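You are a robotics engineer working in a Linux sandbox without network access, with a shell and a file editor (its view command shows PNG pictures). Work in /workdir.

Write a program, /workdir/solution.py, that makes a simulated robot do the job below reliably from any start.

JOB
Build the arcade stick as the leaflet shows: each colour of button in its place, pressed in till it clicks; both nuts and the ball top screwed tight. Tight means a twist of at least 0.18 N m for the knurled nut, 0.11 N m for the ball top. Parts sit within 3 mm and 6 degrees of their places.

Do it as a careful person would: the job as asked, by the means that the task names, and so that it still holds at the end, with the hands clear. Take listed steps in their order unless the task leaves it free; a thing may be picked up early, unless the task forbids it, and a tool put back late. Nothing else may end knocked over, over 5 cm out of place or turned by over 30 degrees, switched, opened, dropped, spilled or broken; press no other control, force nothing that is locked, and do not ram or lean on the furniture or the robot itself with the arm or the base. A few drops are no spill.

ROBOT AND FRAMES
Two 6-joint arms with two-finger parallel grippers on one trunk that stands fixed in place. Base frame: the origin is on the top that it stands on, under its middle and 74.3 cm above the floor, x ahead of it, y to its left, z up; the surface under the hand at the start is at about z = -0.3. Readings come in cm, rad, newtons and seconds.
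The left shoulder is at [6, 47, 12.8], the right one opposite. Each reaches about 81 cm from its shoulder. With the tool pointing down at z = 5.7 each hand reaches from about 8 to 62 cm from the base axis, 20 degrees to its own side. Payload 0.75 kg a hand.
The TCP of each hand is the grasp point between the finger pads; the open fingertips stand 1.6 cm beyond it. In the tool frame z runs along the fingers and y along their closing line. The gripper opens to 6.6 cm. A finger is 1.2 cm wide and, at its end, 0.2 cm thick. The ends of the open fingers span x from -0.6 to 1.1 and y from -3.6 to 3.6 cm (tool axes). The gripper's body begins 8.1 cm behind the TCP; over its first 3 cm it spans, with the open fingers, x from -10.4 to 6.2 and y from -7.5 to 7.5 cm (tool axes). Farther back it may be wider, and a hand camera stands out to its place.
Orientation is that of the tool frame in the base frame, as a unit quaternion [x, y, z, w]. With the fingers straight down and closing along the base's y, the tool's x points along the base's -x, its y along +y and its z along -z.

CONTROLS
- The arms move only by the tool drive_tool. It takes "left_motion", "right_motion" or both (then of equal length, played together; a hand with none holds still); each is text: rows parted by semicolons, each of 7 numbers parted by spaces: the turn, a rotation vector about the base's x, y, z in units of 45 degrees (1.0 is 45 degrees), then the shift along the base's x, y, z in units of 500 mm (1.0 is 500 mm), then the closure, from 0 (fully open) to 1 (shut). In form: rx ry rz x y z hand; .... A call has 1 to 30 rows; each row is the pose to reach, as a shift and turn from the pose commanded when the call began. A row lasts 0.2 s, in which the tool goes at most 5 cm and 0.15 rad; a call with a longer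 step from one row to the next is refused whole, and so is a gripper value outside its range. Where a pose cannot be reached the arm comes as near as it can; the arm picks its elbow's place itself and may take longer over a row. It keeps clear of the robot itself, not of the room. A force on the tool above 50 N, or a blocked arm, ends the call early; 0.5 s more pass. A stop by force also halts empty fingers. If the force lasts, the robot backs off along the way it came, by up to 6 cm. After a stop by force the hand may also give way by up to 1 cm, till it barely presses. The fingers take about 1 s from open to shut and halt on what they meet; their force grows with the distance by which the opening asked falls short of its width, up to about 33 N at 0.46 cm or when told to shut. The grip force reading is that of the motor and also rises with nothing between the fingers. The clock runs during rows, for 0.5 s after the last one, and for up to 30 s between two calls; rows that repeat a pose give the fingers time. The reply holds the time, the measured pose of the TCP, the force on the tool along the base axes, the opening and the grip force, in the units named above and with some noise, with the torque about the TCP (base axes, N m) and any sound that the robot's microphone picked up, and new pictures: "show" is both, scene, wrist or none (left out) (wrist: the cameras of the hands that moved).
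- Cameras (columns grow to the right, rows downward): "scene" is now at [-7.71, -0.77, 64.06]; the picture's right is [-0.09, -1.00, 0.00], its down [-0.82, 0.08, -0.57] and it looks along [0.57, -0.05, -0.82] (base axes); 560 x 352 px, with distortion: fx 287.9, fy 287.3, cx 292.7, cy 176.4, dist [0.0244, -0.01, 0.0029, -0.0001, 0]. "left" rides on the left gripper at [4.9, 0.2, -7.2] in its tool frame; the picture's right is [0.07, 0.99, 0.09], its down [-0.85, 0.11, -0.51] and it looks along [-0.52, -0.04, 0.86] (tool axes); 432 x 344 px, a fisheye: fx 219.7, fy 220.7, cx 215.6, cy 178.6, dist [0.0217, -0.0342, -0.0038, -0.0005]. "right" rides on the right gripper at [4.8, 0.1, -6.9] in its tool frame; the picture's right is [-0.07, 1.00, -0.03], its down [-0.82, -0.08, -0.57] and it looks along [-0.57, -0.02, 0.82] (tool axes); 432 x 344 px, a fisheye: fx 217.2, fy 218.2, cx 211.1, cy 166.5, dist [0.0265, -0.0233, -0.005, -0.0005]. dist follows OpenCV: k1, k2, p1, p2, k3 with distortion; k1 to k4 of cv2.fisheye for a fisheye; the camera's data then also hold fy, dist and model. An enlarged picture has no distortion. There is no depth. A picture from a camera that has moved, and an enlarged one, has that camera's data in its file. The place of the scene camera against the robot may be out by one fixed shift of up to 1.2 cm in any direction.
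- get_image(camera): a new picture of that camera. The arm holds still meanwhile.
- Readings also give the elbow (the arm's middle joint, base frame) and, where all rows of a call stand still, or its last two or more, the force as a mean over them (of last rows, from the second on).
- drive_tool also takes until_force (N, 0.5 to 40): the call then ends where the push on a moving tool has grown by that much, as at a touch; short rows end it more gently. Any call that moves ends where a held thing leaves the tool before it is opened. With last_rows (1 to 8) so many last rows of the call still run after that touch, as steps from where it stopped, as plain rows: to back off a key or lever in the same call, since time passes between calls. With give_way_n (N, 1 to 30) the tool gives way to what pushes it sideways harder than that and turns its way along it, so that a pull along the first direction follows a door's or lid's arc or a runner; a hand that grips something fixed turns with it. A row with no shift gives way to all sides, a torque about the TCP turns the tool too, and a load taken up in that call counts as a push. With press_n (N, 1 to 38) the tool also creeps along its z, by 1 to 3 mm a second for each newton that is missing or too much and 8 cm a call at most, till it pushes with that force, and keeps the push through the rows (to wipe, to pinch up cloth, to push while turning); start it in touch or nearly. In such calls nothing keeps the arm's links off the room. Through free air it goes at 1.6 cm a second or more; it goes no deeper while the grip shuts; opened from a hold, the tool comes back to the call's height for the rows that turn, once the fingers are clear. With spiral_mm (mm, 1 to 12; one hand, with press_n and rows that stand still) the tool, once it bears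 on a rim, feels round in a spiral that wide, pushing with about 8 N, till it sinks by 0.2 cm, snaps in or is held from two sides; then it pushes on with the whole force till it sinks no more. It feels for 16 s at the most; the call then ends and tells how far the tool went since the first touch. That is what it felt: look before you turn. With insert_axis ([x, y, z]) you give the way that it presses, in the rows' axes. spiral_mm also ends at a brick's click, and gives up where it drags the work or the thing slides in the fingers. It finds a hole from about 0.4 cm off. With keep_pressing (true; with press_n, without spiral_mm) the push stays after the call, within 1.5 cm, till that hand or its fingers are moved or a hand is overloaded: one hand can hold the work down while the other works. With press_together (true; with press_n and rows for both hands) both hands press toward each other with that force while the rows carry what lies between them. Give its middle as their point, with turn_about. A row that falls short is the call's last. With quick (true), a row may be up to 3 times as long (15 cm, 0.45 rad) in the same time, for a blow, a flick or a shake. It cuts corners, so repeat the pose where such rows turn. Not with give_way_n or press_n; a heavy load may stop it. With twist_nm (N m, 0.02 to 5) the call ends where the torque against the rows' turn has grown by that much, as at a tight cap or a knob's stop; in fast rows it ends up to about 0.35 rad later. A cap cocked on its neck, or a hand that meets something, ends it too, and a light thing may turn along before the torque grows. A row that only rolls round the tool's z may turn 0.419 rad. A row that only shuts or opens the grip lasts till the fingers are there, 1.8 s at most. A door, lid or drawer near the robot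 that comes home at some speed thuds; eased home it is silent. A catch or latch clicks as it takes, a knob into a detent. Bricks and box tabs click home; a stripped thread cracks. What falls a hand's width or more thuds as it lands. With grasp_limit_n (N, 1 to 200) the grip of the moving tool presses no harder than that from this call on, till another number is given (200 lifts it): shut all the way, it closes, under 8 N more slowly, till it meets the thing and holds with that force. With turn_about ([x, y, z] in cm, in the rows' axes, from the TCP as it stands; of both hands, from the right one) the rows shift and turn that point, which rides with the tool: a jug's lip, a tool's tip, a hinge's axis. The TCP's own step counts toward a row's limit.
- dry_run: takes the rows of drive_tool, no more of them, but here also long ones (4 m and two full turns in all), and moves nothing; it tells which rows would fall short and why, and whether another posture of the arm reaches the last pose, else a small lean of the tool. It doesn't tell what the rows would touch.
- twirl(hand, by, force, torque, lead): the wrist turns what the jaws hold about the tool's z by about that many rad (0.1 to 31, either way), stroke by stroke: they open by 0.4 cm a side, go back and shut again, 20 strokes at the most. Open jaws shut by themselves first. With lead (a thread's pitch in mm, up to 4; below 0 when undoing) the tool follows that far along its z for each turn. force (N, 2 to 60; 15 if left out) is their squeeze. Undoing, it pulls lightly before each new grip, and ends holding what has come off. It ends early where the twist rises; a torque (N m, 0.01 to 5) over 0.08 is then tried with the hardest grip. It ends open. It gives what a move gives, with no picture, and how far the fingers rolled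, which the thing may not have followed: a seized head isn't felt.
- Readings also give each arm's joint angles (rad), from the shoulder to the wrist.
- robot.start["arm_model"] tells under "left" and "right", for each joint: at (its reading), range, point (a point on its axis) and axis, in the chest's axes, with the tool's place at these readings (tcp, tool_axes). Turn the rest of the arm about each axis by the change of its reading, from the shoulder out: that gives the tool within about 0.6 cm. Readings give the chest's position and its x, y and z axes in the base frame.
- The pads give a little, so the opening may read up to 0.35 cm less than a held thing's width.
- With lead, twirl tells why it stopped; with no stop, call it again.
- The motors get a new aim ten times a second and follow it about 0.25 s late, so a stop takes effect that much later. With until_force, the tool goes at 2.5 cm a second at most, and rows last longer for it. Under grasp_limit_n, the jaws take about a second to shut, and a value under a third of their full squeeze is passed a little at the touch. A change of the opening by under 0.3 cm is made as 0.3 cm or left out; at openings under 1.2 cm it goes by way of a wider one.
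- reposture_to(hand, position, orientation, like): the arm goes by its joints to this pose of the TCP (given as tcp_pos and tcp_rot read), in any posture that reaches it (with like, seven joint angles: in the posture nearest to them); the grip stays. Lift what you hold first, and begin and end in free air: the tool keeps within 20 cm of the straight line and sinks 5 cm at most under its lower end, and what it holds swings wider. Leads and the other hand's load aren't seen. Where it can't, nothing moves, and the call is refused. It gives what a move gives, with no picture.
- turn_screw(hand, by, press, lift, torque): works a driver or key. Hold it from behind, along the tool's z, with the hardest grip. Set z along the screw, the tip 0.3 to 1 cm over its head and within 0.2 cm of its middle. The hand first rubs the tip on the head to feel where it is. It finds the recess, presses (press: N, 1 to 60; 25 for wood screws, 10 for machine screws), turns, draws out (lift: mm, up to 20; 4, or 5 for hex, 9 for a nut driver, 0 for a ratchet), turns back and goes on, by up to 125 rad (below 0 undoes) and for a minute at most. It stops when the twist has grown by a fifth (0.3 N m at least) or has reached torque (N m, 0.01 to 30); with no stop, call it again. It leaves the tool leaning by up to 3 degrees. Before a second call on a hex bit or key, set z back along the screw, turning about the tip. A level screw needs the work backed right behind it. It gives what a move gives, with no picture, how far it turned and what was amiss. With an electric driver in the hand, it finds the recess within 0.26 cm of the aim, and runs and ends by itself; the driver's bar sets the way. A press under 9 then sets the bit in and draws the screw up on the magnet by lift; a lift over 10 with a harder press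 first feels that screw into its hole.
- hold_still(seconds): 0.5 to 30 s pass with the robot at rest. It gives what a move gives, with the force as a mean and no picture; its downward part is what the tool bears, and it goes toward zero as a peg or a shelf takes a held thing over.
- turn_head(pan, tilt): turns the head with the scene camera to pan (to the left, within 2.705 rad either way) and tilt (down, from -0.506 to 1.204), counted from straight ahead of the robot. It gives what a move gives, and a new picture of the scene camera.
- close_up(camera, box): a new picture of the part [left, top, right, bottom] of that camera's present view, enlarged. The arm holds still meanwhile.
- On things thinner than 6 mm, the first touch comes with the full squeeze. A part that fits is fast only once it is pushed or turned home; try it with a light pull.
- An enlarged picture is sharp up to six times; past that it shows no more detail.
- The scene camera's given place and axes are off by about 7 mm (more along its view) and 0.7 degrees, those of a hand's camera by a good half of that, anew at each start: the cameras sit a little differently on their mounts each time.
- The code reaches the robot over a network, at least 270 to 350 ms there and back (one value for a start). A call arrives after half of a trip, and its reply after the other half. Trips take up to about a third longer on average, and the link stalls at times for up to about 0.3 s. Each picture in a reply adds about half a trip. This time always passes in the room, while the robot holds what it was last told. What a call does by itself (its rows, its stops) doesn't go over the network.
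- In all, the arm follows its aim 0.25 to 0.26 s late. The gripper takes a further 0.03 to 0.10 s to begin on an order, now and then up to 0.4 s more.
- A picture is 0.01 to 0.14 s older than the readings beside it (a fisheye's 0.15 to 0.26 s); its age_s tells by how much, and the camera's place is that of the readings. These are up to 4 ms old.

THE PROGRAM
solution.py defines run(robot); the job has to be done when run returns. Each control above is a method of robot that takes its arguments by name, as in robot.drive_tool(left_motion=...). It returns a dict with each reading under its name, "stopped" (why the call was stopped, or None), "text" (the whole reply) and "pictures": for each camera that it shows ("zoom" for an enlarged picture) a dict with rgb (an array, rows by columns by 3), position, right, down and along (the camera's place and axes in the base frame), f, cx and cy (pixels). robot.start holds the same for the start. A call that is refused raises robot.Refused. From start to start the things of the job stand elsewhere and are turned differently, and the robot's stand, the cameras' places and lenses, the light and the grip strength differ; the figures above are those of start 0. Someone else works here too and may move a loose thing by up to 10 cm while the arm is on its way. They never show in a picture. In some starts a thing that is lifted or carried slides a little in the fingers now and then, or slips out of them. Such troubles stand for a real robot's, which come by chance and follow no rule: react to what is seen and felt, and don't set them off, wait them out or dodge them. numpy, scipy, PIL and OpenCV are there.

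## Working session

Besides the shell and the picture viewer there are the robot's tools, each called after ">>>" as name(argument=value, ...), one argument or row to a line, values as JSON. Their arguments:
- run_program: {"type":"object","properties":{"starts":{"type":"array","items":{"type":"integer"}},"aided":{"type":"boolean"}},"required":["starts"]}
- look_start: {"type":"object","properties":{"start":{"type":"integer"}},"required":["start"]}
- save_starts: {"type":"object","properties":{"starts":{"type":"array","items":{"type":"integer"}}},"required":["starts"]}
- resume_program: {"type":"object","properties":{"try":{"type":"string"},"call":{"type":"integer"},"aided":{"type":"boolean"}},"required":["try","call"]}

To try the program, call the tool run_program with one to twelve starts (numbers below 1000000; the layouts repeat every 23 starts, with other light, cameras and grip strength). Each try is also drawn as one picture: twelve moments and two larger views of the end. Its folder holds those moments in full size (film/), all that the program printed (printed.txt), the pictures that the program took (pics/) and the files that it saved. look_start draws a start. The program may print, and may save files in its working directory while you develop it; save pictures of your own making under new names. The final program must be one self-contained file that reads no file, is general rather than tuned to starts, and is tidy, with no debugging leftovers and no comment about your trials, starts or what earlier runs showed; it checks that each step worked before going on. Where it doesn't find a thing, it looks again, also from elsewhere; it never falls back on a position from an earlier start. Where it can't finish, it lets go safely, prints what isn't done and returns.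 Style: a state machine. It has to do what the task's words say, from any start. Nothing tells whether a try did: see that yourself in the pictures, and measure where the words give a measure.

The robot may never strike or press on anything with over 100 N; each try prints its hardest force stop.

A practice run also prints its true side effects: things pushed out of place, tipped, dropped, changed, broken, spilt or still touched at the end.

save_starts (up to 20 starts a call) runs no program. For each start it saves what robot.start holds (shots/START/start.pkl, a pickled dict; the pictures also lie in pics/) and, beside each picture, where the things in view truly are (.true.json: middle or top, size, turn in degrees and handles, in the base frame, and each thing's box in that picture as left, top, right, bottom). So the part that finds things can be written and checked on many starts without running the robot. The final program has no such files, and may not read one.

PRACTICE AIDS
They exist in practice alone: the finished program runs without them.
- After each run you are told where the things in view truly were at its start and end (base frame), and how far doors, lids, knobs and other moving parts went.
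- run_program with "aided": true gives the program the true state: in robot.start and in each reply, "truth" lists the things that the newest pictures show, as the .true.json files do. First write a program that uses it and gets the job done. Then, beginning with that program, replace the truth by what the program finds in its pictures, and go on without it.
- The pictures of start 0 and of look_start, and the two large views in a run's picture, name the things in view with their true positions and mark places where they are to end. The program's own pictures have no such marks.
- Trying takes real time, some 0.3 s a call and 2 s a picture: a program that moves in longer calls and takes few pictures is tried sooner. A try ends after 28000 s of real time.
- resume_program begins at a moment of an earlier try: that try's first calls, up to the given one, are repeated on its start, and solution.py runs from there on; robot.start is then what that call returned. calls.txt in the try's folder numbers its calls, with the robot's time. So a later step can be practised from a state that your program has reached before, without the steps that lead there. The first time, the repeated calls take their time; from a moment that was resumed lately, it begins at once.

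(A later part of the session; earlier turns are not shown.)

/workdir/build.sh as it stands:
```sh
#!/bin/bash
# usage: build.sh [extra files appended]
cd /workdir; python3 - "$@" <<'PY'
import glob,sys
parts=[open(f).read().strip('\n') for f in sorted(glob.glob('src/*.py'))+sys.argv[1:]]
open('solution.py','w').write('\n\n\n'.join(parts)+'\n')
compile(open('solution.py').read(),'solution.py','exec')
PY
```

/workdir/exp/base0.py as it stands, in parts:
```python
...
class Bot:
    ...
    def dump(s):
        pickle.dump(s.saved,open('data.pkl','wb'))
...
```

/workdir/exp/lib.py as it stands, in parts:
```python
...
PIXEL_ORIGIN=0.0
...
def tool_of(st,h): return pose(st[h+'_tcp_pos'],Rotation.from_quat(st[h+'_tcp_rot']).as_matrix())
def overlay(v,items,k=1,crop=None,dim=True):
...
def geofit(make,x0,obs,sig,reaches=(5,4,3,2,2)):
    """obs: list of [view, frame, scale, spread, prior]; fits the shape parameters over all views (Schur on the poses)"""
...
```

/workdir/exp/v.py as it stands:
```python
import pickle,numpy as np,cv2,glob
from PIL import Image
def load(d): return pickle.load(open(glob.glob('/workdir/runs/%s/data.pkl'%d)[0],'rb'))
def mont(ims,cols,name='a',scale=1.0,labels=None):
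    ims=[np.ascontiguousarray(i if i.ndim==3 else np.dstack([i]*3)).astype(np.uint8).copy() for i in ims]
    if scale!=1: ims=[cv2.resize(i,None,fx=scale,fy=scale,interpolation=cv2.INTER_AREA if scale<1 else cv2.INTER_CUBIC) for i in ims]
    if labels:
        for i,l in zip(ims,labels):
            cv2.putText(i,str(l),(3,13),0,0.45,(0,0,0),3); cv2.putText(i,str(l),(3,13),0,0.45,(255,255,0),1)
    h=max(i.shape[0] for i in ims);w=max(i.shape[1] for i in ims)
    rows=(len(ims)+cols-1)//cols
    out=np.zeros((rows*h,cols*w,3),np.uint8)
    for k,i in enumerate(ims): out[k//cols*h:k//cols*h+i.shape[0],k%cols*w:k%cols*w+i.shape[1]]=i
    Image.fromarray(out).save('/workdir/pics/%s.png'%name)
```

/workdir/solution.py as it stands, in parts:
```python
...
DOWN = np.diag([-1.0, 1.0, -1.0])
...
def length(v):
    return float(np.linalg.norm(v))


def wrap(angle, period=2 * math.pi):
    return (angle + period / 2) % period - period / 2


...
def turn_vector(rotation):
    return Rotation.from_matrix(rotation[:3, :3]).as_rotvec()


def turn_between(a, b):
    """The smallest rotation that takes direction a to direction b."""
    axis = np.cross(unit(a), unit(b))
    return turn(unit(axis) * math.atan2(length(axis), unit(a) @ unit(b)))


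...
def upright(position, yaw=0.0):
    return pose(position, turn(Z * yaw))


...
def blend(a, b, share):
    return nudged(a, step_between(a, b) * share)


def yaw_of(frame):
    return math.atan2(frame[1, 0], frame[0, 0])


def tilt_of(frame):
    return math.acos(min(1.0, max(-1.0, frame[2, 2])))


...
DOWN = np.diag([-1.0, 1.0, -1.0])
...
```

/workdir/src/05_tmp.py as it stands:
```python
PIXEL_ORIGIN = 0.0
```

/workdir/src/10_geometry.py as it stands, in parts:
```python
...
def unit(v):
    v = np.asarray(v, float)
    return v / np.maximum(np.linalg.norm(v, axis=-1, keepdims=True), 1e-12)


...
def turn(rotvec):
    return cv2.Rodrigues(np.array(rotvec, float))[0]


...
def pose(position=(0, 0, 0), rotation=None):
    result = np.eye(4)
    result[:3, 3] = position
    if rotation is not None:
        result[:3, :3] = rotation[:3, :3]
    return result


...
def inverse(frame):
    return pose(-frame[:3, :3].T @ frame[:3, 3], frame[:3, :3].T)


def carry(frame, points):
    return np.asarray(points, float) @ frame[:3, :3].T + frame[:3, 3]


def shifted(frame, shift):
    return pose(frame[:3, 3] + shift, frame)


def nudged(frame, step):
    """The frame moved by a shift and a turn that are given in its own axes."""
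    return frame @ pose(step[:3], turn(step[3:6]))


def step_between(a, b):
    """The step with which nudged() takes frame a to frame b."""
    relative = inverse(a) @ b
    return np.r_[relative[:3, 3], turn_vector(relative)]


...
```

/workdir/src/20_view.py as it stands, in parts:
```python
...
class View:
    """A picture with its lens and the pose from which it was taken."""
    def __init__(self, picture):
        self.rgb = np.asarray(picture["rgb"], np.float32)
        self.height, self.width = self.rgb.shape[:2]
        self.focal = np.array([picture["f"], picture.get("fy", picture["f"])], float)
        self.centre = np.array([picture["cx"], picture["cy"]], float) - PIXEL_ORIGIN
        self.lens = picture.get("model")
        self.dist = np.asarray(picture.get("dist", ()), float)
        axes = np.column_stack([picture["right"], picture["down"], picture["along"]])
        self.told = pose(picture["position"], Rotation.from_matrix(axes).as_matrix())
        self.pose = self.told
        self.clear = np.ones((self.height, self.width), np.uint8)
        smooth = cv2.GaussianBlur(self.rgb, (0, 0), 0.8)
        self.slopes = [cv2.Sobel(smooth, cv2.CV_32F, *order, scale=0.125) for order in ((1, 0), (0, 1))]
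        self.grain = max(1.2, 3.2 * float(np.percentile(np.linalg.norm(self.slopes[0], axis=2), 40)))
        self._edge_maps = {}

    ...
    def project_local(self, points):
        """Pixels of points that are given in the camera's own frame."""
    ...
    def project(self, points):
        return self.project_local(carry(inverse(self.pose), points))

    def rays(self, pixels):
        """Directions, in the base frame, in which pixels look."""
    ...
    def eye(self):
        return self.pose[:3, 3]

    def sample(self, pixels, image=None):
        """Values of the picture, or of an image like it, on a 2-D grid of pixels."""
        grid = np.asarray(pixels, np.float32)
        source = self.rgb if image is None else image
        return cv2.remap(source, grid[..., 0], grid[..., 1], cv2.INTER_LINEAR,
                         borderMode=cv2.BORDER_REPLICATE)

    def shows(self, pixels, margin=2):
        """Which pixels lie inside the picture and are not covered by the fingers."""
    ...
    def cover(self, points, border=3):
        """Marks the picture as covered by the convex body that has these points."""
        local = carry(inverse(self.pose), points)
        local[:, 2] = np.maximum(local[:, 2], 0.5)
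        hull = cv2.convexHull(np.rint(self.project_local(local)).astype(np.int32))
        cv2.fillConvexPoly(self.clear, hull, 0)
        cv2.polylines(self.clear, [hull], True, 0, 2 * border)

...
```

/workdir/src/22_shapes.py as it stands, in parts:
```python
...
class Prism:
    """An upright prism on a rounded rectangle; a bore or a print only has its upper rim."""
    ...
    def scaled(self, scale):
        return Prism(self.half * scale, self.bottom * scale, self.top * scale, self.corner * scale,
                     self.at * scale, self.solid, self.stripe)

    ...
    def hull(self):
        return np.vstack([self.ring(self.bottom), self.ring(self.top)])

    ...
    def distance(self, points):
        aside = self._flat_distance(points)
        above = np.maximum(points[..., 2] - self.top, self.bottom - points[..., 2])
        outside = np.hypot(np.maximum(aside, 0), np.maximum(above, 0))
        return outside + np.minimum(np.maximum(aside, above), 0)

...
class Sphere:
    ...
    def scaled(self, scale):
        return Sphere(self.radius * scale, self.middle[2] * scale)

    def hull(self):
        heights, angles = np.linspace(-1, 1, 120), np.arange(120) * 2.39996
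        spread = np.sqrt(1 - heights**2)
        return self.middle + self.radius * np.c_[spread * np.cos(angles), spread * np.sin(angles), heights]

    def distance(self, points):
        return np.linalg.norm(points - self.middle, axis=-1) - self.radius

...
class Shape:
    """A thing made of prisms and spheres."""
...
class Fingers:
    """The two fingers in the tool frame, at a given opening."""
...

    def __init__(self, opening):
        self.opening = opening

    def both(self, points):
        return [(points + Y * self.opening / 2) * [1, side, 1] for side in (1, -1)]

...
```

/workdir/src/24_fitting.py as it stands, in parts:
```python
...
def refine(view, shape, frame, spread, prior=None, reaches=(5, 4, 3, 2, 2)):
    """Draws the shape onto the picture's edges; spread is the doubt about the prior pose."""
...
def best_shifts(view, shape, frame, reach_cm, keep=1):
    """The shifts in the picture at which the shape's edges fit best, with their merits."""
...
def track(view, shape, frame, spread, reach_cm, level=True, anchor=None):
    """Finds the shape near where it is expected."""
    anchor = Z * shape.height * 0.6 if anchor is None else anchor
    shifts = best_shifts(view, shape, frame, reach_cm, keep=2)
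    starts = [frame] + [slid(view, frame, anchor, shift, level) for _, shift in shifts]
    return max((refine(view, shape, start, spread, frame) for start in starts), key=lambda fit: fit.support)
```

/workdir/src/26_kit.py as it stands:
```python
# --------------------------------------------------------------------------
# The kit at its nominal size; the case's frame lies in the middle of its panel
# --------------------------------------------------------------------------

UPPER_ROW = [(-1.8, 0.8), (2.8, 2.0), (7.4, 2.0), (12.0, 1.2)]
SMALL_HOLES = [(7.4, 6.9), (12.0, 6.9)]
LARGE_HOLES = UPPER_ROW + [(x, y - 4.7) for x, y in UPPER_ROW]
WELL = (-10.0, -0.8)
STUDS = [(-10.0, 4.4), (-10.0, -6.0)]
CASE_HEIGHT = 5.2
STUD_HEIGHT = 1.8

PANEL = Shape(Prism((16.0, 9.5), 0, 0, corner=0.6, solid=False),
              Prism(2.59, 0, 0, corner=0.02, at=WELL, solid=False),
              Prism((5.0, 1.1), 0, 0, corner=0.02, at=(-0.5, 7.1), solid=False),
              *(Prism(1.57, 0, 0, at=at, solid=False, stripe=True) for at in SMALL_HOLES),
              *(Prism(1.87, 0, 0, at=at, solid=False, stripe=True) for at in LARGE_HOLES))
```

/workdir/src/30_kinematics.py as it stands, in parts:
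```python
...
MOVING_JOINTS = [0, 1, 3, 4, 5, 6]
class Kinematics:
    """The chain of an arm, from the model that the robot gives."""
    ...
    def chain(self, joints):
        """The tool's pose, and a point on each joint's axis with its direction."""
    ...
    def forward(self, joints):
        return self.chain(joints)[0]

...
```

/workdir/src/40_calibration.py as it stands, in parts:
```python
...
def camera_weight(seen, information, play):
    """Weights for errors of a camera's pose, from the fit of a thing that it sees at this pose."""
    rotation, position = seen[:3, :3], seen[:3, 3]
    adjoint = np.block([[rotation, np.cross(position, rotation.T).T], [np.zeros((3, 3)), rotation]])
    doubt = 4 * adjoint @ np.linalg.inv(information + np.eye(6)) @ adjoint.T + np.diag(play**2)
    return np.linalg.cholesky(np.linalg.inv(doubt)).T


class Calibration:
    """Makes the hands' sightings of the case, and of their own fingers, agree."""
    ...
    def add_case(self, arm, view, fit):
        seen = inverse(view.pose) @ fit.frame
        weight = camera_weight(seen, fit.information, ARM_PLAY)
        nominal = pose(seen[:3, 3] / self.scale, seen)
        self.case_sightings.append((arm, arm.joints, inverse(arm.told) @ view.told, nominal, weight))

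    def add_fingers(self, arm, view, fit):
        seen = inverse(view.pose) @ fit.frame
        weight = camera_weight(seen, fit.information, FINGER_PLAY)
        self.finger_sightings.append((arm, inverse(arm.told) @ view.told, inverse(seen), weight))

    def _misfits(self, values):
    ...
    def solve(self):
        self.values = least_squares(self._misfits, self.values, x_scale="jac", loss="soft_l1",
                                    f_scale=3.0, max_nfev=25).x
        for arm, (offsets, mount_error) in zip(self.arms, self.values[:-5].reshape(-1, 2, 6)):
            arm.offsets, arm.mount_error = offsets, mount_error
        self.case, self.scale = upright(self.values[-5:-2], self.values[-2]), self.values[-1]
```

View /workdir/pics/a.png

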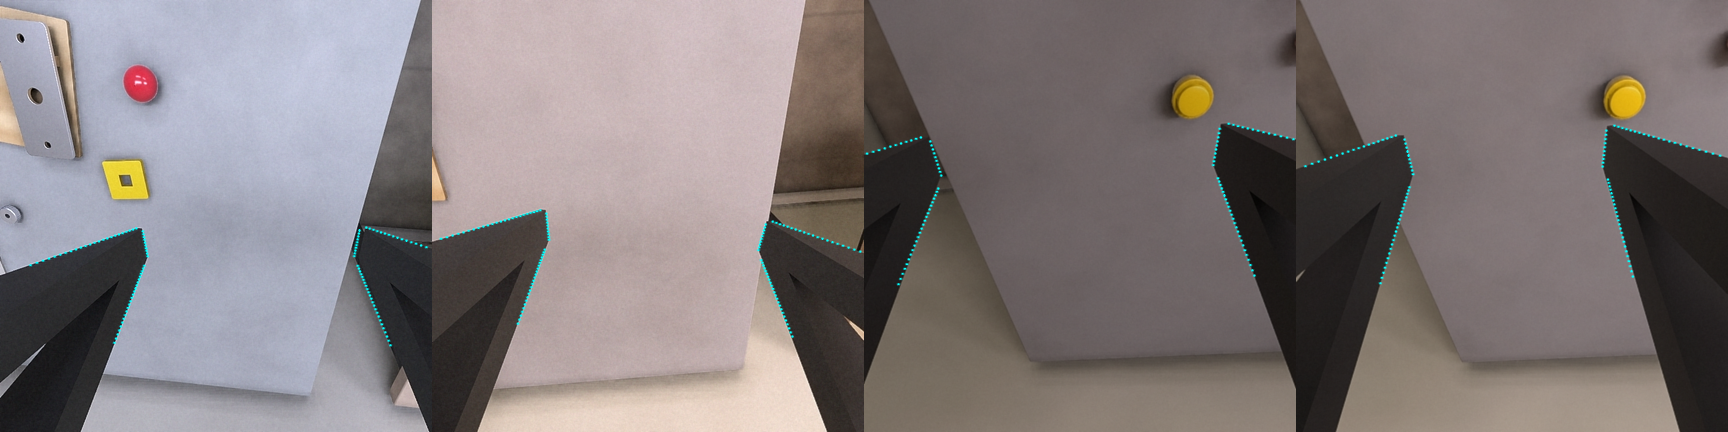

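```bash
cd /workdir; python3 - <<'EOF'
s=open('src/22_shapes.py').read()
a=s.index('    LINES = '); b=s.index('    def __init__(self, opening)')
s=s[:a]+'''    LINES = np.array([[[0.65, 0.0, 1.60], [-0.20, 0.0, 1.60]],
                      [[-0.52, 0.14, 1.51], [-0.93, 0.14, -1.39]],
                      [[0.85, 0.14, 1.51], [1.43, 1.44, -1.39]]])
    BODY = np.array([[0.85, 0.0, 1.6], [-0.4, 0.0, 1.6], [0.85, 0.12, 1.6], [-0.4, 0.12, 1.6],
                     [3.1, 0.0, -4.3], [-1.1, 0.0, -4.3], [3.1, 2.1, -4.3], [-1.1, 2.1, -4.3],
                     [3.1, 0.0, -6.5], [-1.1, 0.0, -6.5], [3.1, 2.1, -6.5], [-1.1, 2.1, -6.5]])

'''+s[b:]
open('src/22_shapes.py','w').write(s)
s=open('src/20_view.py').read()
s=s.replace(' - PIXEL_ORIGIN',' - PIXEL_ORIGIN * ("model" in picture)')
open('src/20_view.py','w').write(s)
EOF
cat > exp/g8.py <<'EOF'
from lib import *
import lib
out=pickle.load(open('g2.pkl','rb')); data=[]
for po in (-.5,.5):
  lib.PIXEL_ORIGIN=po; data=[];dd=[]
  for n in(4,6,14):
    run='006_start%d'%n; D=load(run); S=pickle.load(open('../shots/%d/start.pkl'%n,'rb'))
    for h in('left','right'):
        K=Kinematics(S['arm_model'][h],S['chest position']); L=[];last=None
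        jq=lambda d:K.solve(tool_of(d['st'],h),np.array(d['st'][h+'_joint angles'])[MOVING_JOINTS])
        for (r,i),o in out.items():
            if r!=run or o['h']!=h or o['n']<200: continue
            v=View(D[i]['pic']); t=tool_of(D[i]['st'],h); q=jq(D[i])
            for b in Fingers(6.6).both(Fingers.BODY): v.cover(carry(t,b),12)
            f=refine(v,PANEL.scaled(o['s']),v.pose@o['T'],[1,1,1,.1,.1,.1],reaches=(3,2,2))
            if f.support<.8: continue
            seen=inverse(v.pose)@f.frame; _,P,A=K.chain(q)
            if o['zoom'] and last==i-1: dd.append(step_between(inverse(L[-1][2]),inverse(seen)))
            last=i
            m=[(0.5*(P[1]+P[2]),0.8,1),(.5*(P[2]+P[4]),.75,2),(P[4]+.45*(t[:3,3]-P[4]),.7,5)]
            g=np.array([sum(np.cross(c-P[j],-Z*w*.0981)@A[j] for c,w,l in m if l>=j) for j in range(6)])
            k=i-1
            while np.abs(jq(D[k])-q).max()<.01: k-=1
            L.append((q,inverse(t)@v.told,seen,camera_weight(seen,f.information,ARM_PLAY*.5),g,np.sign(q-jq(D[k])))); W=shifted(o['W'],-Z*1.8*o['s'])
        d=[d for d in D if d['tag']=='fingz'+h][0]; v=View(d['pic']); t=tool_of(d['st'],h)
        f=max((track(v,Fingers(6.6),nudged(t,[-.57*z,0,.82*z,0,0,0]),[.5,.5,.5,.007,.007,.007],.8,False,Z) for z in(-.6,-.3,0,.3,.6)),key=lambda f:f.support)
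        seen=inverse(v.pose)@f.frame
        data.append((n,h,K,L,W,(inverse(t)@v.told,inverse(seen),camera_weight(seen,f.information,FINGER_PLAY),f.support)))
  print(po,np.mean(dd,0)*[10,10,10,1e3,1e3,1e3]); pickle.dump([(n,h,K.__dict__,L,W,F) for n,h,K,L,W,F in data],open('g8_%d.pkl'%(po>0),'wb'))
EOF
cat > exp/g9.py <<'EOF'
from lib import *
data=pickle.load(open('g8_%s.pkl'%sys.argv[1],'rb'))
groups={'base_t':[.3]*3,'base_r':[.01]*2,'len':[.2]*3,'flex':[.005]*2+[.02]*2,'back':[.003]*6,'fing':[.2]*2}
for use in([],['fing'],['fing','base_t'],['fing','base_r'],['fing','len'],['fing','flex'],['fing','back'],['fing','flex','back']):
    chi=[];X_=[]
    for n,h,Kd,L,W,F in data:
        K=Kinematics.__new__(Kinematics); K.__dict__=Kd
        sig=np.r_[OFFSET_DOUBT,MOUNT_DOUBT,.04,.04,.05,.005,.001,sum((groups[g] for g in use),[])]
        def res(u):
            x=u*sig; e={g:np.zeros(len(s)) for g,s in groups.items()}; k=17
            for g in use: e[g]=x[k:k+len(groups[g])]; k+=len(groups[g])
            r=[u,F[2]@step_between(shifted(F[1],[e['fing'][0],0,e['fing'][1]]),nudged(F[0],x[6:12]))]; Wx=nudged(W,np.r_[x[12:15],0,0,x[15]])
            B=pose(K.points[0]+e['base_t'],turn([*e['base_r'],0]))@pose(-K.points[0])
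            for q,M,seen,wt,g,sg in L:
                T,P,A=K.chain(q+x[:6]+g*np.r_[0,e['flex'],0]+sg*e['back'])
                T=shifted(T,e['len']@unit([P[2]-P[1],P[4]-P[2],T[:3,2]]))
                r.append(wt@step_between(Wx@inverse(pose(seen[:3,3]*(1+x[16]),seen)),nudged(B@T@M,x[6:12])))
            return np.concatenate(r)
        s=least_squares(res,np.zeros(len(sig)),max_nfev=8,method='trf',x_scale=1.0); chi.append(2*s.cost); X_.append((s.x*sig)[17:])
    print(use,np.round(chi),[len(d[3])*6 for d in data] if not use else '')
    if len(use)in(1,3) : print(np.array(X_)*([10,10]+[1e3]*10)[:len(X_[0])])
EOF
cd exp; python3 g8.py; for k in 0 1; do python3 g9.py $k > g9_$k.txt & done; wait; head -1 g9_0.txt g9_1.txt; cat g9_1.txt
```

```text
-0.5 [-0.32 -0.3   0.31  3.06 -2.82 -0.11]
0.5 [-0.22 -0.1   0.28 -0.68  1.32  0.34]
==> g9_0.txt <==
[] [314. 346. 309. 150. 144. 332.] [114, 144, 144, 144, 114, 114]

==> g9_1.txt <==
[] [313. 342. 272. 152. 108. 348.] [114, 144, 144, 144, 114, 114]
[] [313. 342. 272. 152. 108. 348.] [114, 144, 144, 144, 114, 114]
['fing'] [281. 315. 244. 149. 101. 326.] 
[[ 1.54  0.56]
 [ 1.35 -1.96]
 [-0.62 -2.83]
 [ 0.28 -0.92]
 [-0.06 -1.72]
 [ 1.23  0.53]]
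['fing', 'base_t'] [153. 283. 241. 135.  98. 287.] 
['fing', 'base_r'] [269. 312. 215. 130.  88. 287.] 
['fing', 'len'] [164. 281. 234. 144.  94. 294.] 
['fing', 'flex'] [222. 294. 227. 146.  98. 296.] 
['fing', 'back'] [238. 264. 162. 129.  81. 258.] 
['fing', 'flex', 'back'] [181. 249. 153. 127.  76. 241.] 
[[ 1.44  1.77  1.36  0.59 19.51  1.32  0.16 -1.91 -2.14  0.41 -0.42 -0.84]
 [ 1.29 -1.25  0.74  3.82  2.82 -4.65 -0.74 -0.72 -0.98 -0.94  0.57 -1.02]
 [-0.59 -1.46  0.19  1.54 -0.92 19.46 -0.49 -1.08 -2.32 -0.83 -1.53 -1.39]
 [ 0.32 -1.1  -0.08  2.92 -2.63 -2.91 -0.77 -0.65 -0.65 -0.67 -0.09 -0.59]
 [-0.01 -1.08  0.18  3.25 -2.1  13.4  -0.1  -0.57 -1.47 -0.2  -0.43 -0.92]
 [ 1.1   1.32  0.81  3.59 24.07  0.68 -0.69 -0.42 -1.21  0.57  0.65 -1.92]]
```

```bash
cd /workdir; rm src/05_tmp.py; sed -i 's/ - PIXEL_ORIGIN \* ("model" in picture)/ - 0.5/' src/20_view.py
cat >> src/30_kinematics.py <<'EOF'

    def reach(self, target):
        """Joint angles with the elbow up that reach the target within their limits, or None."""
        wrist = carry(target, self.wrist) - self.shoulder
        cosine = (wrist @ wrist - self.upper**2 - self.fore**2) / (2 * self.upper * self.fore)
        if not -0.97 < cosine < math.cos(STRAIGHTEST_ELBOW):
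            return None
        elbow = math.acos(cosine)
        bearing = math.atan2(wrist[1], wrist[0])
        shoulder = math.atan2(length(wrist[:2]), wrist[2]) - elbow / 2
        roll = wrap(bearing - math.atan2(-target[0, 1], target[1, 1]))
        seed = [bearing * np.sign(self.axes[0, 2]), shoulder, elbow, 0.0, math.pi - shoulder - elbow,
                roll * np.sign(self.axes[5] @ self.tool[:3, 2])]
        joints = self.solve(target, seed)
        if joints is None or abs(joints[3]) > 1.2 or joints[4] < 0.3:
            return None
        inside = np.all((joints > self.limits[:, 0] + 0.12) & (joints < self.limits[:, 1] - 0.12))
        return joints if inside else None
EOF
sed -i 's/^MOVING_JOINTS = .*/&\nSTRAIGHTEST_ELBOW = 0.3/' src/30_kinematics.py
cat > src/32_arm.py <<'EOF'
# --------------------------------------------------------------------------
# Driving an arm whose joints stick and whose readings are offset
# --------------------------------------------------------------------------

FULL_OPENING = 6.6
FINGERTIP = 1.6
ROW_SHIFT, ROW_TURN = 3.0, 0.1
BACKLASH = np.array([0.5, 0.8, 1.3, 0.5, 0.4, 1.0]) * 1e-3


class Setback(Exception):
    """A step did not work out."""


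class Link:
    """The robot and its newest readings."""

    def __init__(self, robot):
        self.robot = robot
        self.readings = dict(robot.start)

    def call(self, control, **arguments):
        try:
            reply = getattr(self.robot, control)(**arguments)
        except self.robot.Refused as refusal:
            raise Setback(f"{control} was refused: {refusal}") from refusal
        self.readings.update(reply)
        return reply

    def close_up(self, camera, middle, half, size):
        """An enlarged picture about a pixel; the box is kept inside the camera's picture."""
        half = np.minimum(half, np.array(size) / 2)
        middle = np.clip(middle, half, np.array(size) - half)
        box = [int(round(edge)) for edge in (*(middle - half), *(middle + half))]
        return View(self.call("close_up", camera=camera, box=box)["pictures"]["zoom"])


class Arm:
    """One arm. Poses and postures are true ones, unless they are named as told."""

    def __init__(self, link, side):
        self.link, self.side = link, side
        start = link.readings
        self.chain = Kinematics(start["arm_model"][side], start["chest position"])
        self.offsets, self.mount_error, self.slack = np.zeros((3, 6))
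        self.heading = np.zeros(6)
        self.closure = float(np.clip(1 - self.opening / FULL_OPENING, 0, 1))
        self.lens = View(start["pictures"][side])
        self.told_mount = inverse(self.told) @ self.lens.told

    def _read(self, name):
        return np.array(self.link.readings[f"{self.side}_{name}"], float)

    @property
    def told(self):
        return pose(self._read("tcp_pos"), Rotation.from_quat(self._read("tcp_rot")).as_matrix())

    @property
    def joints(self):
        coarse = self._read("joint angles")[MOVING_JOINTS]
        fine = self.chain.solve(self.told, coarse)
        return coarse if fine is None else fine

    @property
    def posture(self):
        return self.joints + self.offsets

    @property
    def tool(self):
        return self.chain.forward(self.posture)

    @property
    def mount(self):
        return nudged(self.told_mount, self.mount_error)

    @property
    def opening(self):
        return float(self._read("gripper_width"))

    @property
    def force(self):
        return self._read("ft_force")

    def bearing(self, point):
        return math.atan2(point[1] - self.chain.shoulder[1], point[0] - self.chain.shoulder[0])

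    def look(self, point=None, half_angle=0.55):
        """An enlarged picture of the hand's camera about a point, or about the fingertips."""
        point = carry(self.tool, Z * FINGERTIP) if point is None else point
        middle = self.lens.project_local(carry(inverse(self.tool @ self.mount), point))
        half = np.full(2, min(half_angle * self.lens.focal[0], self.lens.height / 2))
        return self.place(self.link.close_up(self.side, middle, half, (self.lens.width, self.lens.height)))

    def place(self, view):
        """Gives a picture of the hand's camera its true pose, and marks the fingers in it."""
        tool = self.tool
        view.pose = nudged(tool @ inverse(self.told) @ view.told, self.mount_error)
        for finger in Fingers(self.opening).both(Fingers.BODY):
            view.cover(carry(tool, finger))
        return view

    def dead_band(self, posture):
        """How far each joint's aim must lead before the joint follows."""
        out = length((self.chain.forward(posture)[:3, 3] - self.chain.shoulder)[:2])
        return np.array([2.2, 6.5 + 0.265 * out, 8.0, 2.2, 3.0, 2.0]) * 1e-3

    def _aims(self, path):
        """Aims for told joint angles along a path, which lead each joint by its dead band."""
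        headings, anchor = np.zeros_like(path), self.joints
        for row, joints in enumerate(path):
            moved = np.abs(joints - anchor) > 0.0012
            headings[row] = np.sign(joints - anchor) * moved
            anchor = np.where(moved, joints, anchor)
        for row in range(len(path) - 2, -1, -1):
            headings[row] = np.where(headings[row] == 0, headings[row + 1], headings[row])
        aims, slack = [], self.slack
        for joints, heading in zip(path, headings):
            slack = np.where(heading == 0, slack, heading * self.dead_band(joints))
            aims.append(joints + slack)
        return aims

    def _send(self, poses, **options):
        """Drives from the first of these commanded poses through the others."""
        route = [poses[0]]
        for goal in poses[1:]:
            last = route[-1]
            step = step_between(last, goal)
            pieces = int(max(length(step[:3]) / 4.8, length(step[3:]) / 0.14)) + 1
            route += [blend(last, goal, (i + 1) / pieces) for i in range(pieces)]
        for first in range(0, len(route) - 1, 30):
            origin = route[first]
            rows = [(*(turn_vector(goal[:3, :3] @ origin[:3, :3].T) / (math.pi / 4)),
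                     *((goal[:3, 3] - origin[:3, 3]) / 50), self.closure)
                    for goal in route[first + 1:first + 31]]
            motion = "; ".join(" ".join(f"{value:.6f}" for value in row) for row in rows)
            reply = self.link.call("drive_tool", **{f"{self.side}_motion": motion}, **options)
            if reply["stopped"]:
                break
        return reply

    def follow(self, path, **options):
        """Moves through postures, one for each row."""
        before = self.joints
        path = np.array(path) - self.offsets
        aims = self._aims(path)
        reply = self._send([self.chain.forward(aim) for aim in [before + self.slack] + aims], **options)
        after = self.joints
        band = self.dead_band(after)
        moved = np.abs(after - before) > 0.006
        self.slack = np.clip(aims[-1] - np.where(moved, path[-1], after), -band, band)
        if reply["stopped"]:
            self.slack = np.zeros(6)
        return reply

    def line(self, start, goal, step=ROW_SHIFT):
        """Postures that take the tool straight from a posture to a pose, and slow at the end."""
        origin = self.chain.forward(start)
        way = step_between(origin, goal)
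        path = [start]
        for share in eased(max(length(way[:3]), length(way[3:]) * ROW_SHIFT / ROW_TURN), step):
            path.append(self.chain.solve(blend(origin, goal, share), path[-1]))
            if path[-1] is None:
                raise Setback("a straight move leaves the arm's reach")
        return path[1:]

    def swing(self, start, goal):
        """Postures that turn the joints evenly from one posture to another."""
        poses = [self.chain.forward(start + (goal - start) * share) for share in np.linspace(0, 1, 5)]
        steps = [step_between(a, b) for a, b in zip(poses, poses[1:])]
        rows = int(sum(max(length(s[:3]) / ROW_SHIFT, length(s[3:]) / ROW_TURN) for s in steps) / 1.3) + 1
        return [start + (goal - start) * (row + 1) / rows for row in range(rows)]

    def move(self, goal, step=ROW_SHIFT, **options):
        return self.follow(self.line(self.posture, goal, step), **options)

    def stay(self, rows=1, **options):
        return self._send([np.eye(4)] * (rows + 1), **options)

    def grip(self, opening, rows=1, **options):
        self.closure = float(np.clip(1 - opening / FULL_OPENING, 0, 1))
        return self.stay(rows, **options)


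def eased(distance, step):
    """Shares of a way, row by row, with ever shorter steps toward its end."""
    left, stride = [0.0, 0.0], min(0.02, step)
    while left[-1] + stride < distance:
        left.append(left[-1] + stride)
        stride = min(5 * stride, step)
    return 1 - np.array(left[::-1]) / max(distance, 1e-9)
EOF
cat > src/34_room.py <<'EOF'
# --------------------------------------------------------------------------
# Keeping clear of things
# --------------------------------------------------------------------------


def grid(xs, ys, zs, radius):
    return np.array([(*point, radius) for point in itertools.product(xs, ys, zs)], float)


# Balls (x, y, z, radius) in the tool frame: the rail, the body, the bracket and the camera.
HAND = np.vstack([grid((-1.0, 2.0), (-6.2, -3.1, 0, 3.1, 6.2), (-9.4,), 1.6),
                  grid((0.3,), (0,), (-12.5, -16.0, -20.0), 3.8),
                  grid((-8.6,), (-1, 1), (-11.5, -13.5), 2.4),
                  grid((-5.0,), (0,), (-13.5,), 2.4),
                  grid((5.4,), (0,), (-7.8,), 1.4)])
TRUNK = Shape(Prism(5.2, -1.0, 3.5), Prism((3.2, 3.0), 0.0, 70.0, corner=1.0, at=(-0.5, 0.0)))
ARM_BASE = Shape(Prism(7.8, -1.0, 8.5), Prism(6.0, 0.0, 17.0))


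def finger_balls(opening):
    """Points all over the two fingers, as balls without size."""
    tip, root, back = Fingers.BODY.reshape(3, 4, 3)
    layers = np.array([tip + (root - tip) * share for share in (0, 0.15, 0.3, 0.5, 0.75, 1)] + [back])
    points = np.vstack([*layers, (layers[:, 2] + layers[:, 3]) / 2])
    points = np.vstack(Fingers(opening).both(points))
    return np.c_[points, np.zeros(len(points))]


def arm_balls(arm, posture, load):
    """Balls that make up the forearm, the hand, and the load that rides with the tool."""
    tool, joints, _ = arm.chain.chain(posture)
    hand = np.vstack([HAND, load])
    forearm = np.linspace(joints[2], joints[4], 7)[:-1]
    return np.vstack([carry(tool, hand[:, :3]), forearm]), np.r_[hand[:, 3], np.full(6, 3.2)]


def clearance(balls, obstacles):
    """The least gap between balls and obstacles, which are pairs of a shape and its pose."""
    points, radii = balls
    least = 5.0
    for shape, frame in obstacles:
        local = carry(inverse(frame), points)
        near = (np.linalg.norm(local[:, :2], axis=1) - radii < shape.radius + least) \
            & (local[:, 2] - radii < shape.height + least)
        if near.any():
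            least = min(least, float((shape.distance(local[near]) - radii[near]).min()))
    return least
EOF
cat > src/42_case.py <<'EOF'
# --------------------------------------------------------------------------
# Finding the case
# --------------------------------------------------------------------------

LOOSE = (1.5, 1.5, 1.5, 0.08, 0.08, 0.08)


def level_grid(xs, ys, height):
    """Points of a level plane as an image: columns go along x and rows along y."""
    x, y = np.meshgrid(xs, ys)
    return np.dstack([x, y, np.full_like(x, height)])


def blueness(rgb):
    return (rgb[..., 2] - (rgb[..., 0] + rgb[..., 1]) / 2) / (rgb.mean(-1) + 25)


def guess_case(view, height):
    """The case's rough pose and size, by the blue of its panel, in a whole scene picture."""
    cell = 0.5
    plane = level_grid(np.arange(-10, 85, cell), np.arange(-60, 60, cell), height)
    pixels = view.project(plane)
    blue = blueness(view.sample(pixels))
    blue = np.clip(blue - np.median(blue), 0, 0.4) * view.shows(pixels)
    flat = level_grid(np.arange(-44, 45) * cell, np.arange(-44, 45) * cell, -0.5)
    best = (-1.0,)
    for yaw, scale in itertools.product(np.radians(np.arange(0, 360, 3)), (0.94, 1.0, 1.06)):
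        local = flat @ turn(Z * yaw) / scale
        panel = (CASE_BODY.distance(local) < 0) & (CASE_OPENINGS.distance(local) > 0)
        match = cv2.matchTemplate(blue.astype(np.float32), panel.astype(np.float32), cv2.TM_CCOEFF_NORMED)
        _, merit, _, (column, row) = cv2.minMaxLoc(match)
        if merit > best[0]:
            best = (merit, upright(plane[row + 44, column + 44], yaw), scale)
    return best[1:]


def search_case(view, panel, frame, reach_cm):
    """Fits the panel from a pose that may be some centimetres and degrees off."""
    anchor = X * 4.0
    starts = []
    for yaw, farther in itertools.product((-0.06, -0.03, 0, 0.03, 0.06), (-0.04, 0, 0.04)):
        turned = shifted(nudged(frame, (0, 0, 0, 0, 0, yaw)), (carry(frame, anchor) - view.eye) * farther)
        for merit, shift in best_shifts(view, panel, turned, reach_cm, keep=2):
            point = carry(turned, anchor)
            swung = turn_between(point - view.eye, view.rays(view.project(point) + shift))
            starts.append((merit, pose(view.eye, swung) @ shifted(turned, -view.eye)))
    starts.sort(key=lambda start: -start[0])
    best = Fit(frame, 0.0, 0, np.zeros((6, 6)))
    for _, start in starts[:6]:
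        fit = refine(view, panel, start, LOOSE, reaches=(12, 10, 8, 6, 5, 4, 3, 2, 2))
        best = max(best, fit, key=lambda fit: fit.support)
        if best.support > 0.85:
            break
    return best
EOF
cat >> src/26_kit.py <<'EOF'
CASE_BODY = Shape(Prism((16.0, 9.5), -CASE_HEIGHT, 0, corner=0.6))
CASE_OPENINGS = Shape(Prism(2.59, -1, 0, corner=0.02, at=WELL),
                      *(Prism(1.5, -1, 0, at=at) for at in SMALL_HOLES),
                      *(Prism(1.8, -1, 0, at=at) for at in LARGE_HOLES))
EOF
cat > exp/dev.py <<'EOF'
# ---- development logging (appended only in test builds)
import pickle, time
np.set_printoptions(precision=2, suppress=True, linewidth=200)
_LOG=open('log.txt','w'); _REC=open('rec.pkl','wb'); _T0=time.time(); TAG=['']; NCALL=[0]; LINK=[None]
def log(*a):
    print('%4d %6.1f'%(NCALL[0],LINK[0].readings['time_s'] if LINK[0] else 0),*a,file=_LOG); _LOG.flush()
def rec(kind,**k):
    pickle.dump(dict(kind=kind,n=NCALL[0],tag=TAG[0],**k),_REC); _REC.flush()
_call=Link.call
def _logged_call(self,control,**arguments):
    LINK[0]=self
    r=_call(self,control,**arguments); NCALL[0]+=1
    extra=[l for l in r['text'].split('\n') if l and not l.startswith(('left_','right_','chest','head','time_s','left joints','right joints')) and 'f, cx' not in l]
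    if extra: log('  >>',control,extra)
    rec('call',control=control,args={k:v for k,v in arguments.items() if 'motion' not in k},pics={c:{k:v for k,v in p.items() if k!='rgb'} for c,p in r['pictures'].items()},
        truth=r.get('truth') if r['pictures'] else None,st={k:v for k,v in self.readings.items() if k.startswith(('left_','right_','time'))})
    return r
Link.call=_logged_call
_follow=Arm.follow
def _logged_follow(self,path,**o):
    q0=self.posture; s0=self.slack.copy(); r=_follow(self,path,**o)
    rec('move',side=self.side,q0=q0,s0=s0,path=np.array(path),q1=self.posture,s1=self.slack.copy(),goal=self.chain.forward(path[-1]),got=self.tool,stopped=r['stopped'])
    return r
Arm.follow=_logged_follow
_place=Arm.place
def _logged_place(self,view):
    v=_place(self,view); rec('view',side=self.side,pose=v.pose,tool=self.tool,opening=self.opening); return v
Arm.place=_logged_place
EOF
cat > exp/e6.py <<'EOF'
def run(robot):
    link=Link(robot); arms=[Arm(link,s) for s in('left','right')]
    rec('start',model=robot.start['arm_model'],chest=robot.start['chest position'])
    def go(a,T):
        q=a.chain.reach(T); a.follow(a.swing(a.posture,q)+[q,q])
    def park(a): go(a,pose([30,a.chain.shoulder[1]*1.15,27],DOWN))
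    for a in arms: park(a)
    TAG[0]='scene'
    r=link.call('turn_head',pan=0,tilt=1.03); truth=r['truth']; whole=View(r['pictures']['scene']); size=(560,352)
    t=time.time(); case,s=guess_case(whole,4.8); log('guess',case[:3,3],np.degrees(yaw_of(case)),s,time.time()-t, truth[0])
    px=whole.project(carry(case,CASE_BODY.scaled(s*1.15).pieces[0].hull())); half=(px.max(0)-px.min(0))/2; half=max(half[0],half[1]*1.6)*np.array([1,.625])
    TAG[0]='casezoom'; v=link.close_up('scene',(px.max(0)+px.min(0))/2,half,size); t=time.time()
    f=search_case(v,PANEL.scaled(s),case,2.0); k=(4.8-v.eye[2])/(f.frame[2,3]-v.eye[2]); s0=s; s*=k
    case=upright(v.eye+(f.frame[:3,3]-v.eye)*k,yaw_of(f.frame)); log('scene fit',f.support,case[:3,3],np.degrees(yaw_of(case)),s,np.degrees(tilt_of(f.frame)),time.time()-t)
    cal=Calibration(arms,case,s); sv,sf=v,f
    obst=[(TRUNK,np.eye(4)),(CASE_BODY.scaled(s),shifted(case,Z*3)),(Shape(Prism((10,60),0,30,corner=1,at=(62,0))),np.eye(4))]
    for a in arms:
        TAG[0]='fingers'; v=a.look(half_angle=.52); v.clear[:]=1
        f=max((track(v,Fingers(a.opening),nudged(a.tool,[-.57*z,0,.82*z,0,0,0]),[.5,.5,.5,.007,.007,.007],.8,False,Z) for z in(-.6,-.3,0,.3,.6)),key=lambda f:f.support)
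        log('fingers',f.support,step_between(a.tool,f.frame)); cal.add_fingers(a,v,f); rec('fingers',frame=f.frame); cal.solve()
        for back,aside,z,roll in((20,0,24,0),(6,-9,21,1.5),(9,0,13,0),(6,9,21,-1.5),(14,0,31,0),(27,0,16,0)):
            c=carry(cal.case,X*3); b=a.bearing(c); D=length((c-a.chain.shoulder)[:2])
            for less in range(0,24,2):
                p=a.chain.shoulder*[1,1,0]+turn(Z*b)@[D-back-less,aside,z]; R=turn(Z*(b+roll))@DOWN
                w=turn_vector(turn_between(R@[-.4,0,.92],c-carry(pose(p,R),a.mount[:3,3]))); R=turn(w*min(1,.55/length(w)))@R
                q=a.chain.reach(pose(p,R))
                if q is not None and q[2]>.6 and clearance(arm_balls(a,q,finger_balls(6.6)),obst)>3: break
            else: log('no pose'); continue
            go(a,pose(p,R)); TAG[0]='cal'; v=a.look(c,.6); t=time.time()
            f=search_case(v,PANEL.scaled(cal.scale),cal.case,4.0); rec('casefit',frame=f.frame,scale=cal.scale,info=f.information,support=f.support)
            log(a.side,less,q,'%.2f'%f.support,f.count,step_between(cal.case,f.frame)*[1,1,1,57,57,57],'%.1f'%(time.time()-t))
            if f.support>.6: cal.add_case(a,v,f); cal.solve()
        park(a)
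    s=cal.scale; log('CAL',cal.case[:3,3]-[*truth[0]['centre'][:2],truth[0]['foot_top_z'][0]+5.2*truth[0]['size'][0]/32],'%.1f %.3f'%(np.degrees(wrap(yaw_of(cal.case)-np.radians(truth[0]['yaw']))),s-truth[0]['size'][0]/32),np.std(cal._misfits(cal.values)))
    seen=inverse(sv.pose)@sf.frame; seen[:3,3]*=s/s0; fix=cal.case@inverse(seen)@inverse(sv.told)
    rec('cal',fix=fix,case=cal.case,scale=s,values=cal.values)
    for y in (95,200,290):
        for x in (100,220,340,460):
            TAG[0]='tile'; link.close_up('scene',(x,y),(100,62.5),size)
    TAG[0]='leaf'; link.close_up('scene',(280,70),(112,70),size)
    seenk=set()
    for th in truth[1:]:
        c=np.array(th['centre']); a=arms[0 if c[1]>0 else 1]
        if th['name'] in seenk and 'nut' not in th['name']: continue
        seenk.add(th['name']); o=arms[a is arms[0]]
        if abs(o.tool[1,3])<50: go(o,shifted(o.tool,Z*5)); park(o)
        TAG[0]='S '+th['name']; link.close_up('scene',whole.project(carry(inverse(fix),c)),(48,30),size)
        for lean,up in((0,4.5),(.5,7)):
            R=turn(Z*a.bearing(c))@turn(-Y*lean)@DOWN; T=pose([c[0],c[1],th['foot_top_z'][1]],R); T=shifted(T,R@[2.5,0,-up]); H=pose([*T[:2,3],17],R)
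            q=a.chain.reach(T)
            if q is None or a.chain.reach(H) is None or clearance(arm_balls(a,q,finger_balls(6.6)),obst+[(ARM_BASE,pose(a.chain.shoulder*[1,1,0]))])<1: break
            if not lean: go(a,H)
            TAG[0]='mv1'; a.move(T)
            if not lean: TAG[0]='mv2'; a.move(T); TAG[0]='mv3'; a.move(T)
            TAG[0]='W '+th['name']; a.look(c,.55 if 'plate' in th['name'] else .4); rec('part',th=th)
        if a.tool[2,3]<15: TAG[0]='mvup'; a.move(pose([*a.tool[:2,3],16.5],a.tool))
    log('done',time.time()-_T0)
EOF
./build.sh exp/dev.py exp/e6.py
```

```text
(no output)
```

>>> run_program(
  starts=[9],
  aided=true,
)

```text
start 9: the program ran to its end; ended at 173 s after 108 calls; force stops 0; side effects: none; picture: runs/010_start9/film.png
truly, at the start (base frame, cm): arcade stick case middle [32.5, -11.4, 2.7], turned -88.0 degrees; joystick unit middle [20.1, 31.9, 3.4], turned -5.0 degrees; square gate middle [15.7, 9.0, -0.4], turned 123.0 degrees; mounting plate middle [37.1, 20.1, 1.1], turned 55.0 degrees; dust washer middle [32.6, 11.5, 0.7], turned -71.0 degrees; shaft sleeve middle [38.1, 33.8, 0.7], turned 45.0 degrees; knurled nut middle [7.6, 31.2, -0.1], turned -173.0 degrees; knurled nut middle [16.7, -0.5, -0.1], turned 21.0 degrees; ball top middle [13.6, -30.3, 0.8], turned -26.0 degrees; large arcade button middle [48.4, -39.4, 0.7], turned 5.0 degrees; large arcade button middle [15.8, -15.5, 0.7], turned 141.0 degrees; large arcade button middle [30.5, 33.3, 0.7], turned -131.0 degrees; large arcade button middle [19.7, -47.5, 0.7], turned -13.0 degrees; large arcade button middle [29.8, -54.2, 0.7], turned 166.0 degrees; large arcade button middle [19.8, -35.1, 0.7], turned -43.0 degrees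; large arcade button middle [37.9, -37.7, 0.7], turned -81.0 degrees
truly, at the end (base frame, cm): arcade stick case middle [32.5, -11.4, 2.7], turned -88.0 degrees; joystick unit middle [20.1, 31.9, 3.4], turned -5.0 degrees; square gate middle [15.7, 9.0, -0.4], turned 123.0 degrees; mounting plate middle [37.1, 20.1, 1.1], turned 55.0 degrees; dust washer middle [32.6, 11.5, 0.7], turned -71.0 degrees; shaft sleeve middle [38.1, 33.8, 0.7], turned 45.0 degrees; knurled nut middle [7.6, 31.2, -0.1], turned -173.0 degrees; knurled nut middle [16.7, -0.5, -0.1], turned 21.0 degrees; ball top middle [13.6, -30.3, 0.8], turned -26.0 degrees; large arcade button middle [48.4, -39.4, 0.7], turned 5.0 degrees; large arcade button middle [15.8, -15.5, 0.7], turned 141.0 degrees; large arcade button middle [30.5, 33.3, 0.7], turned -131.0 degrees; large arcade button middle [19.7, -47.5, 0.7], turned -13.0 degrees; large arcade button middle [29.8, -54.2, 0.7], turned 166.0 degrees; large arcade button middle [19.8, -35.1, 0.7], turned -43.0 degrees; large arcade button middle [37.9, -37.7, 0.7], turned -81.0 degrees
```

```bash
cd /workdir; cat runs/010_*/log.txt; ls runs/010_*/pics | sed -n '7,12p'; df -h . | tail -1
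```

```text
   3    5.8 guess [ 34.  -11.5   4.8] -87.0 1.06 2.4383461475372314 {'name': 'arcade stick case', 'centre': [32.5, -11.4, 2.7], 'size': [32.7, 19.4, 7.2], 'yaw': -88.0, 'tilt': 0, 'foot_top_z': [-0.8, 6.3]}
   4    5.8 scene fit 0.9990366101264954 [ 34.33 -11.79   4.8 ] -87.90788707027808 1.0351651792450147 0.39378158508216743 0.14496064186096191
   5    5.8 fingers 0.9074729084968567 [ 0.35  0.29  0.06 -0.01  0.01  0.  ]
   7   14.1 left 0 [ 1.15  0.19  1.32 -0.03  1.29  0.02] 0.99 962 [-0.75 -1.25 -0.74 -1.17  0.    2.43] 0.1
   9   18.1 left 4 [ 1.35  0.68  0.63 -0.14  1.56  1.56] 0.89 690 [-0.5  -0.08  0.14 -0.05 -0.13  0.2 ] 0.1
  11   22.2 left 0 [ 1.16  0.62  1.01 -0.05  1.22  0.04] 0.98 772 [ 0.03  0.03 -0.08  0.01  0.05  0.01] 0.1
  13   26.2 left 4 [ 0.95  0.61  0.77  0.13  1.44 -1.55] 1.00 958 [-0.06 -0.02  0.    0.04  0.05 -0.03] 0.1
  15   30.3 left 4 [ 1.16  0.48  0.6  -0.02  1.89  0.01] 0.95 928 [ 0.04  0.09  0.01 -0.01 -0.02  0.1 ] 0.1
  17   33.4 left 0 [ 1.16 -0.15  2.07 -0.05  0.67  0.05] 0.87 861 [ 0.04 -0.05  0.03 -0.12 -0.05 -0.07] 0.1
  19   37.8 fingers 1.0 [ 0.09 -0.12 -0.69 -0.01  0.    0.  ]
  21   41.4 right 0 [ 0.87 -0.67  2.15  0.    1.31 -0.  ] 0.87 845 [ 1.51 -0.54 -0.65 -0.21 -2.19 -0.83] 0.1
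  23   45.8 right 0 [ 0.54 -0.04  1.7   0.18  1.35 -1.79] 0.99 920 [ 0.04 -0.07  0.09  0.01 -0.05 -0.09] 0.1
  25   49.9 right 0 [ 0.88 -0.23  2.19  0.    0.84 -0.  ] 0.97 785 [ 0.07  0.   -0.07  0.13 -0.05 -0.05] 0.1
  27   54.1 right 0 [ 1.22 -0.05  1.7  -0.19  1.34  1.79] 0.96 894 [ 0.05  0.04 -0.11  0.18 -0.27  0.05] 0.1
  29   58.3 right 0 [ 0.88 -0.29  1.6   0.    1.72 -0.  ] 0.94 918 [-0.07 -0.06  0.1  -0.17 -0.24  0.01] 0.1
  31   61.5 right 0 [ 0.88 -1.15  2.64  0.    1.11 -0.01] 0.93 863 [ 0.06 -0.    0.02 -0.02  0.02  0.01] 0.1
  32   65.2 CAL [0.33 0.15 0.02] -0.3 -0.002 0.4617220332756012
 108  172.3 done 161.40230107307434
003_scene.json
003_scene.png
004_zoom.json
004_zoom.png
005_zoom.json
005_zoom.png
/dev/vda        252G  1.7G   80G   3% /
```

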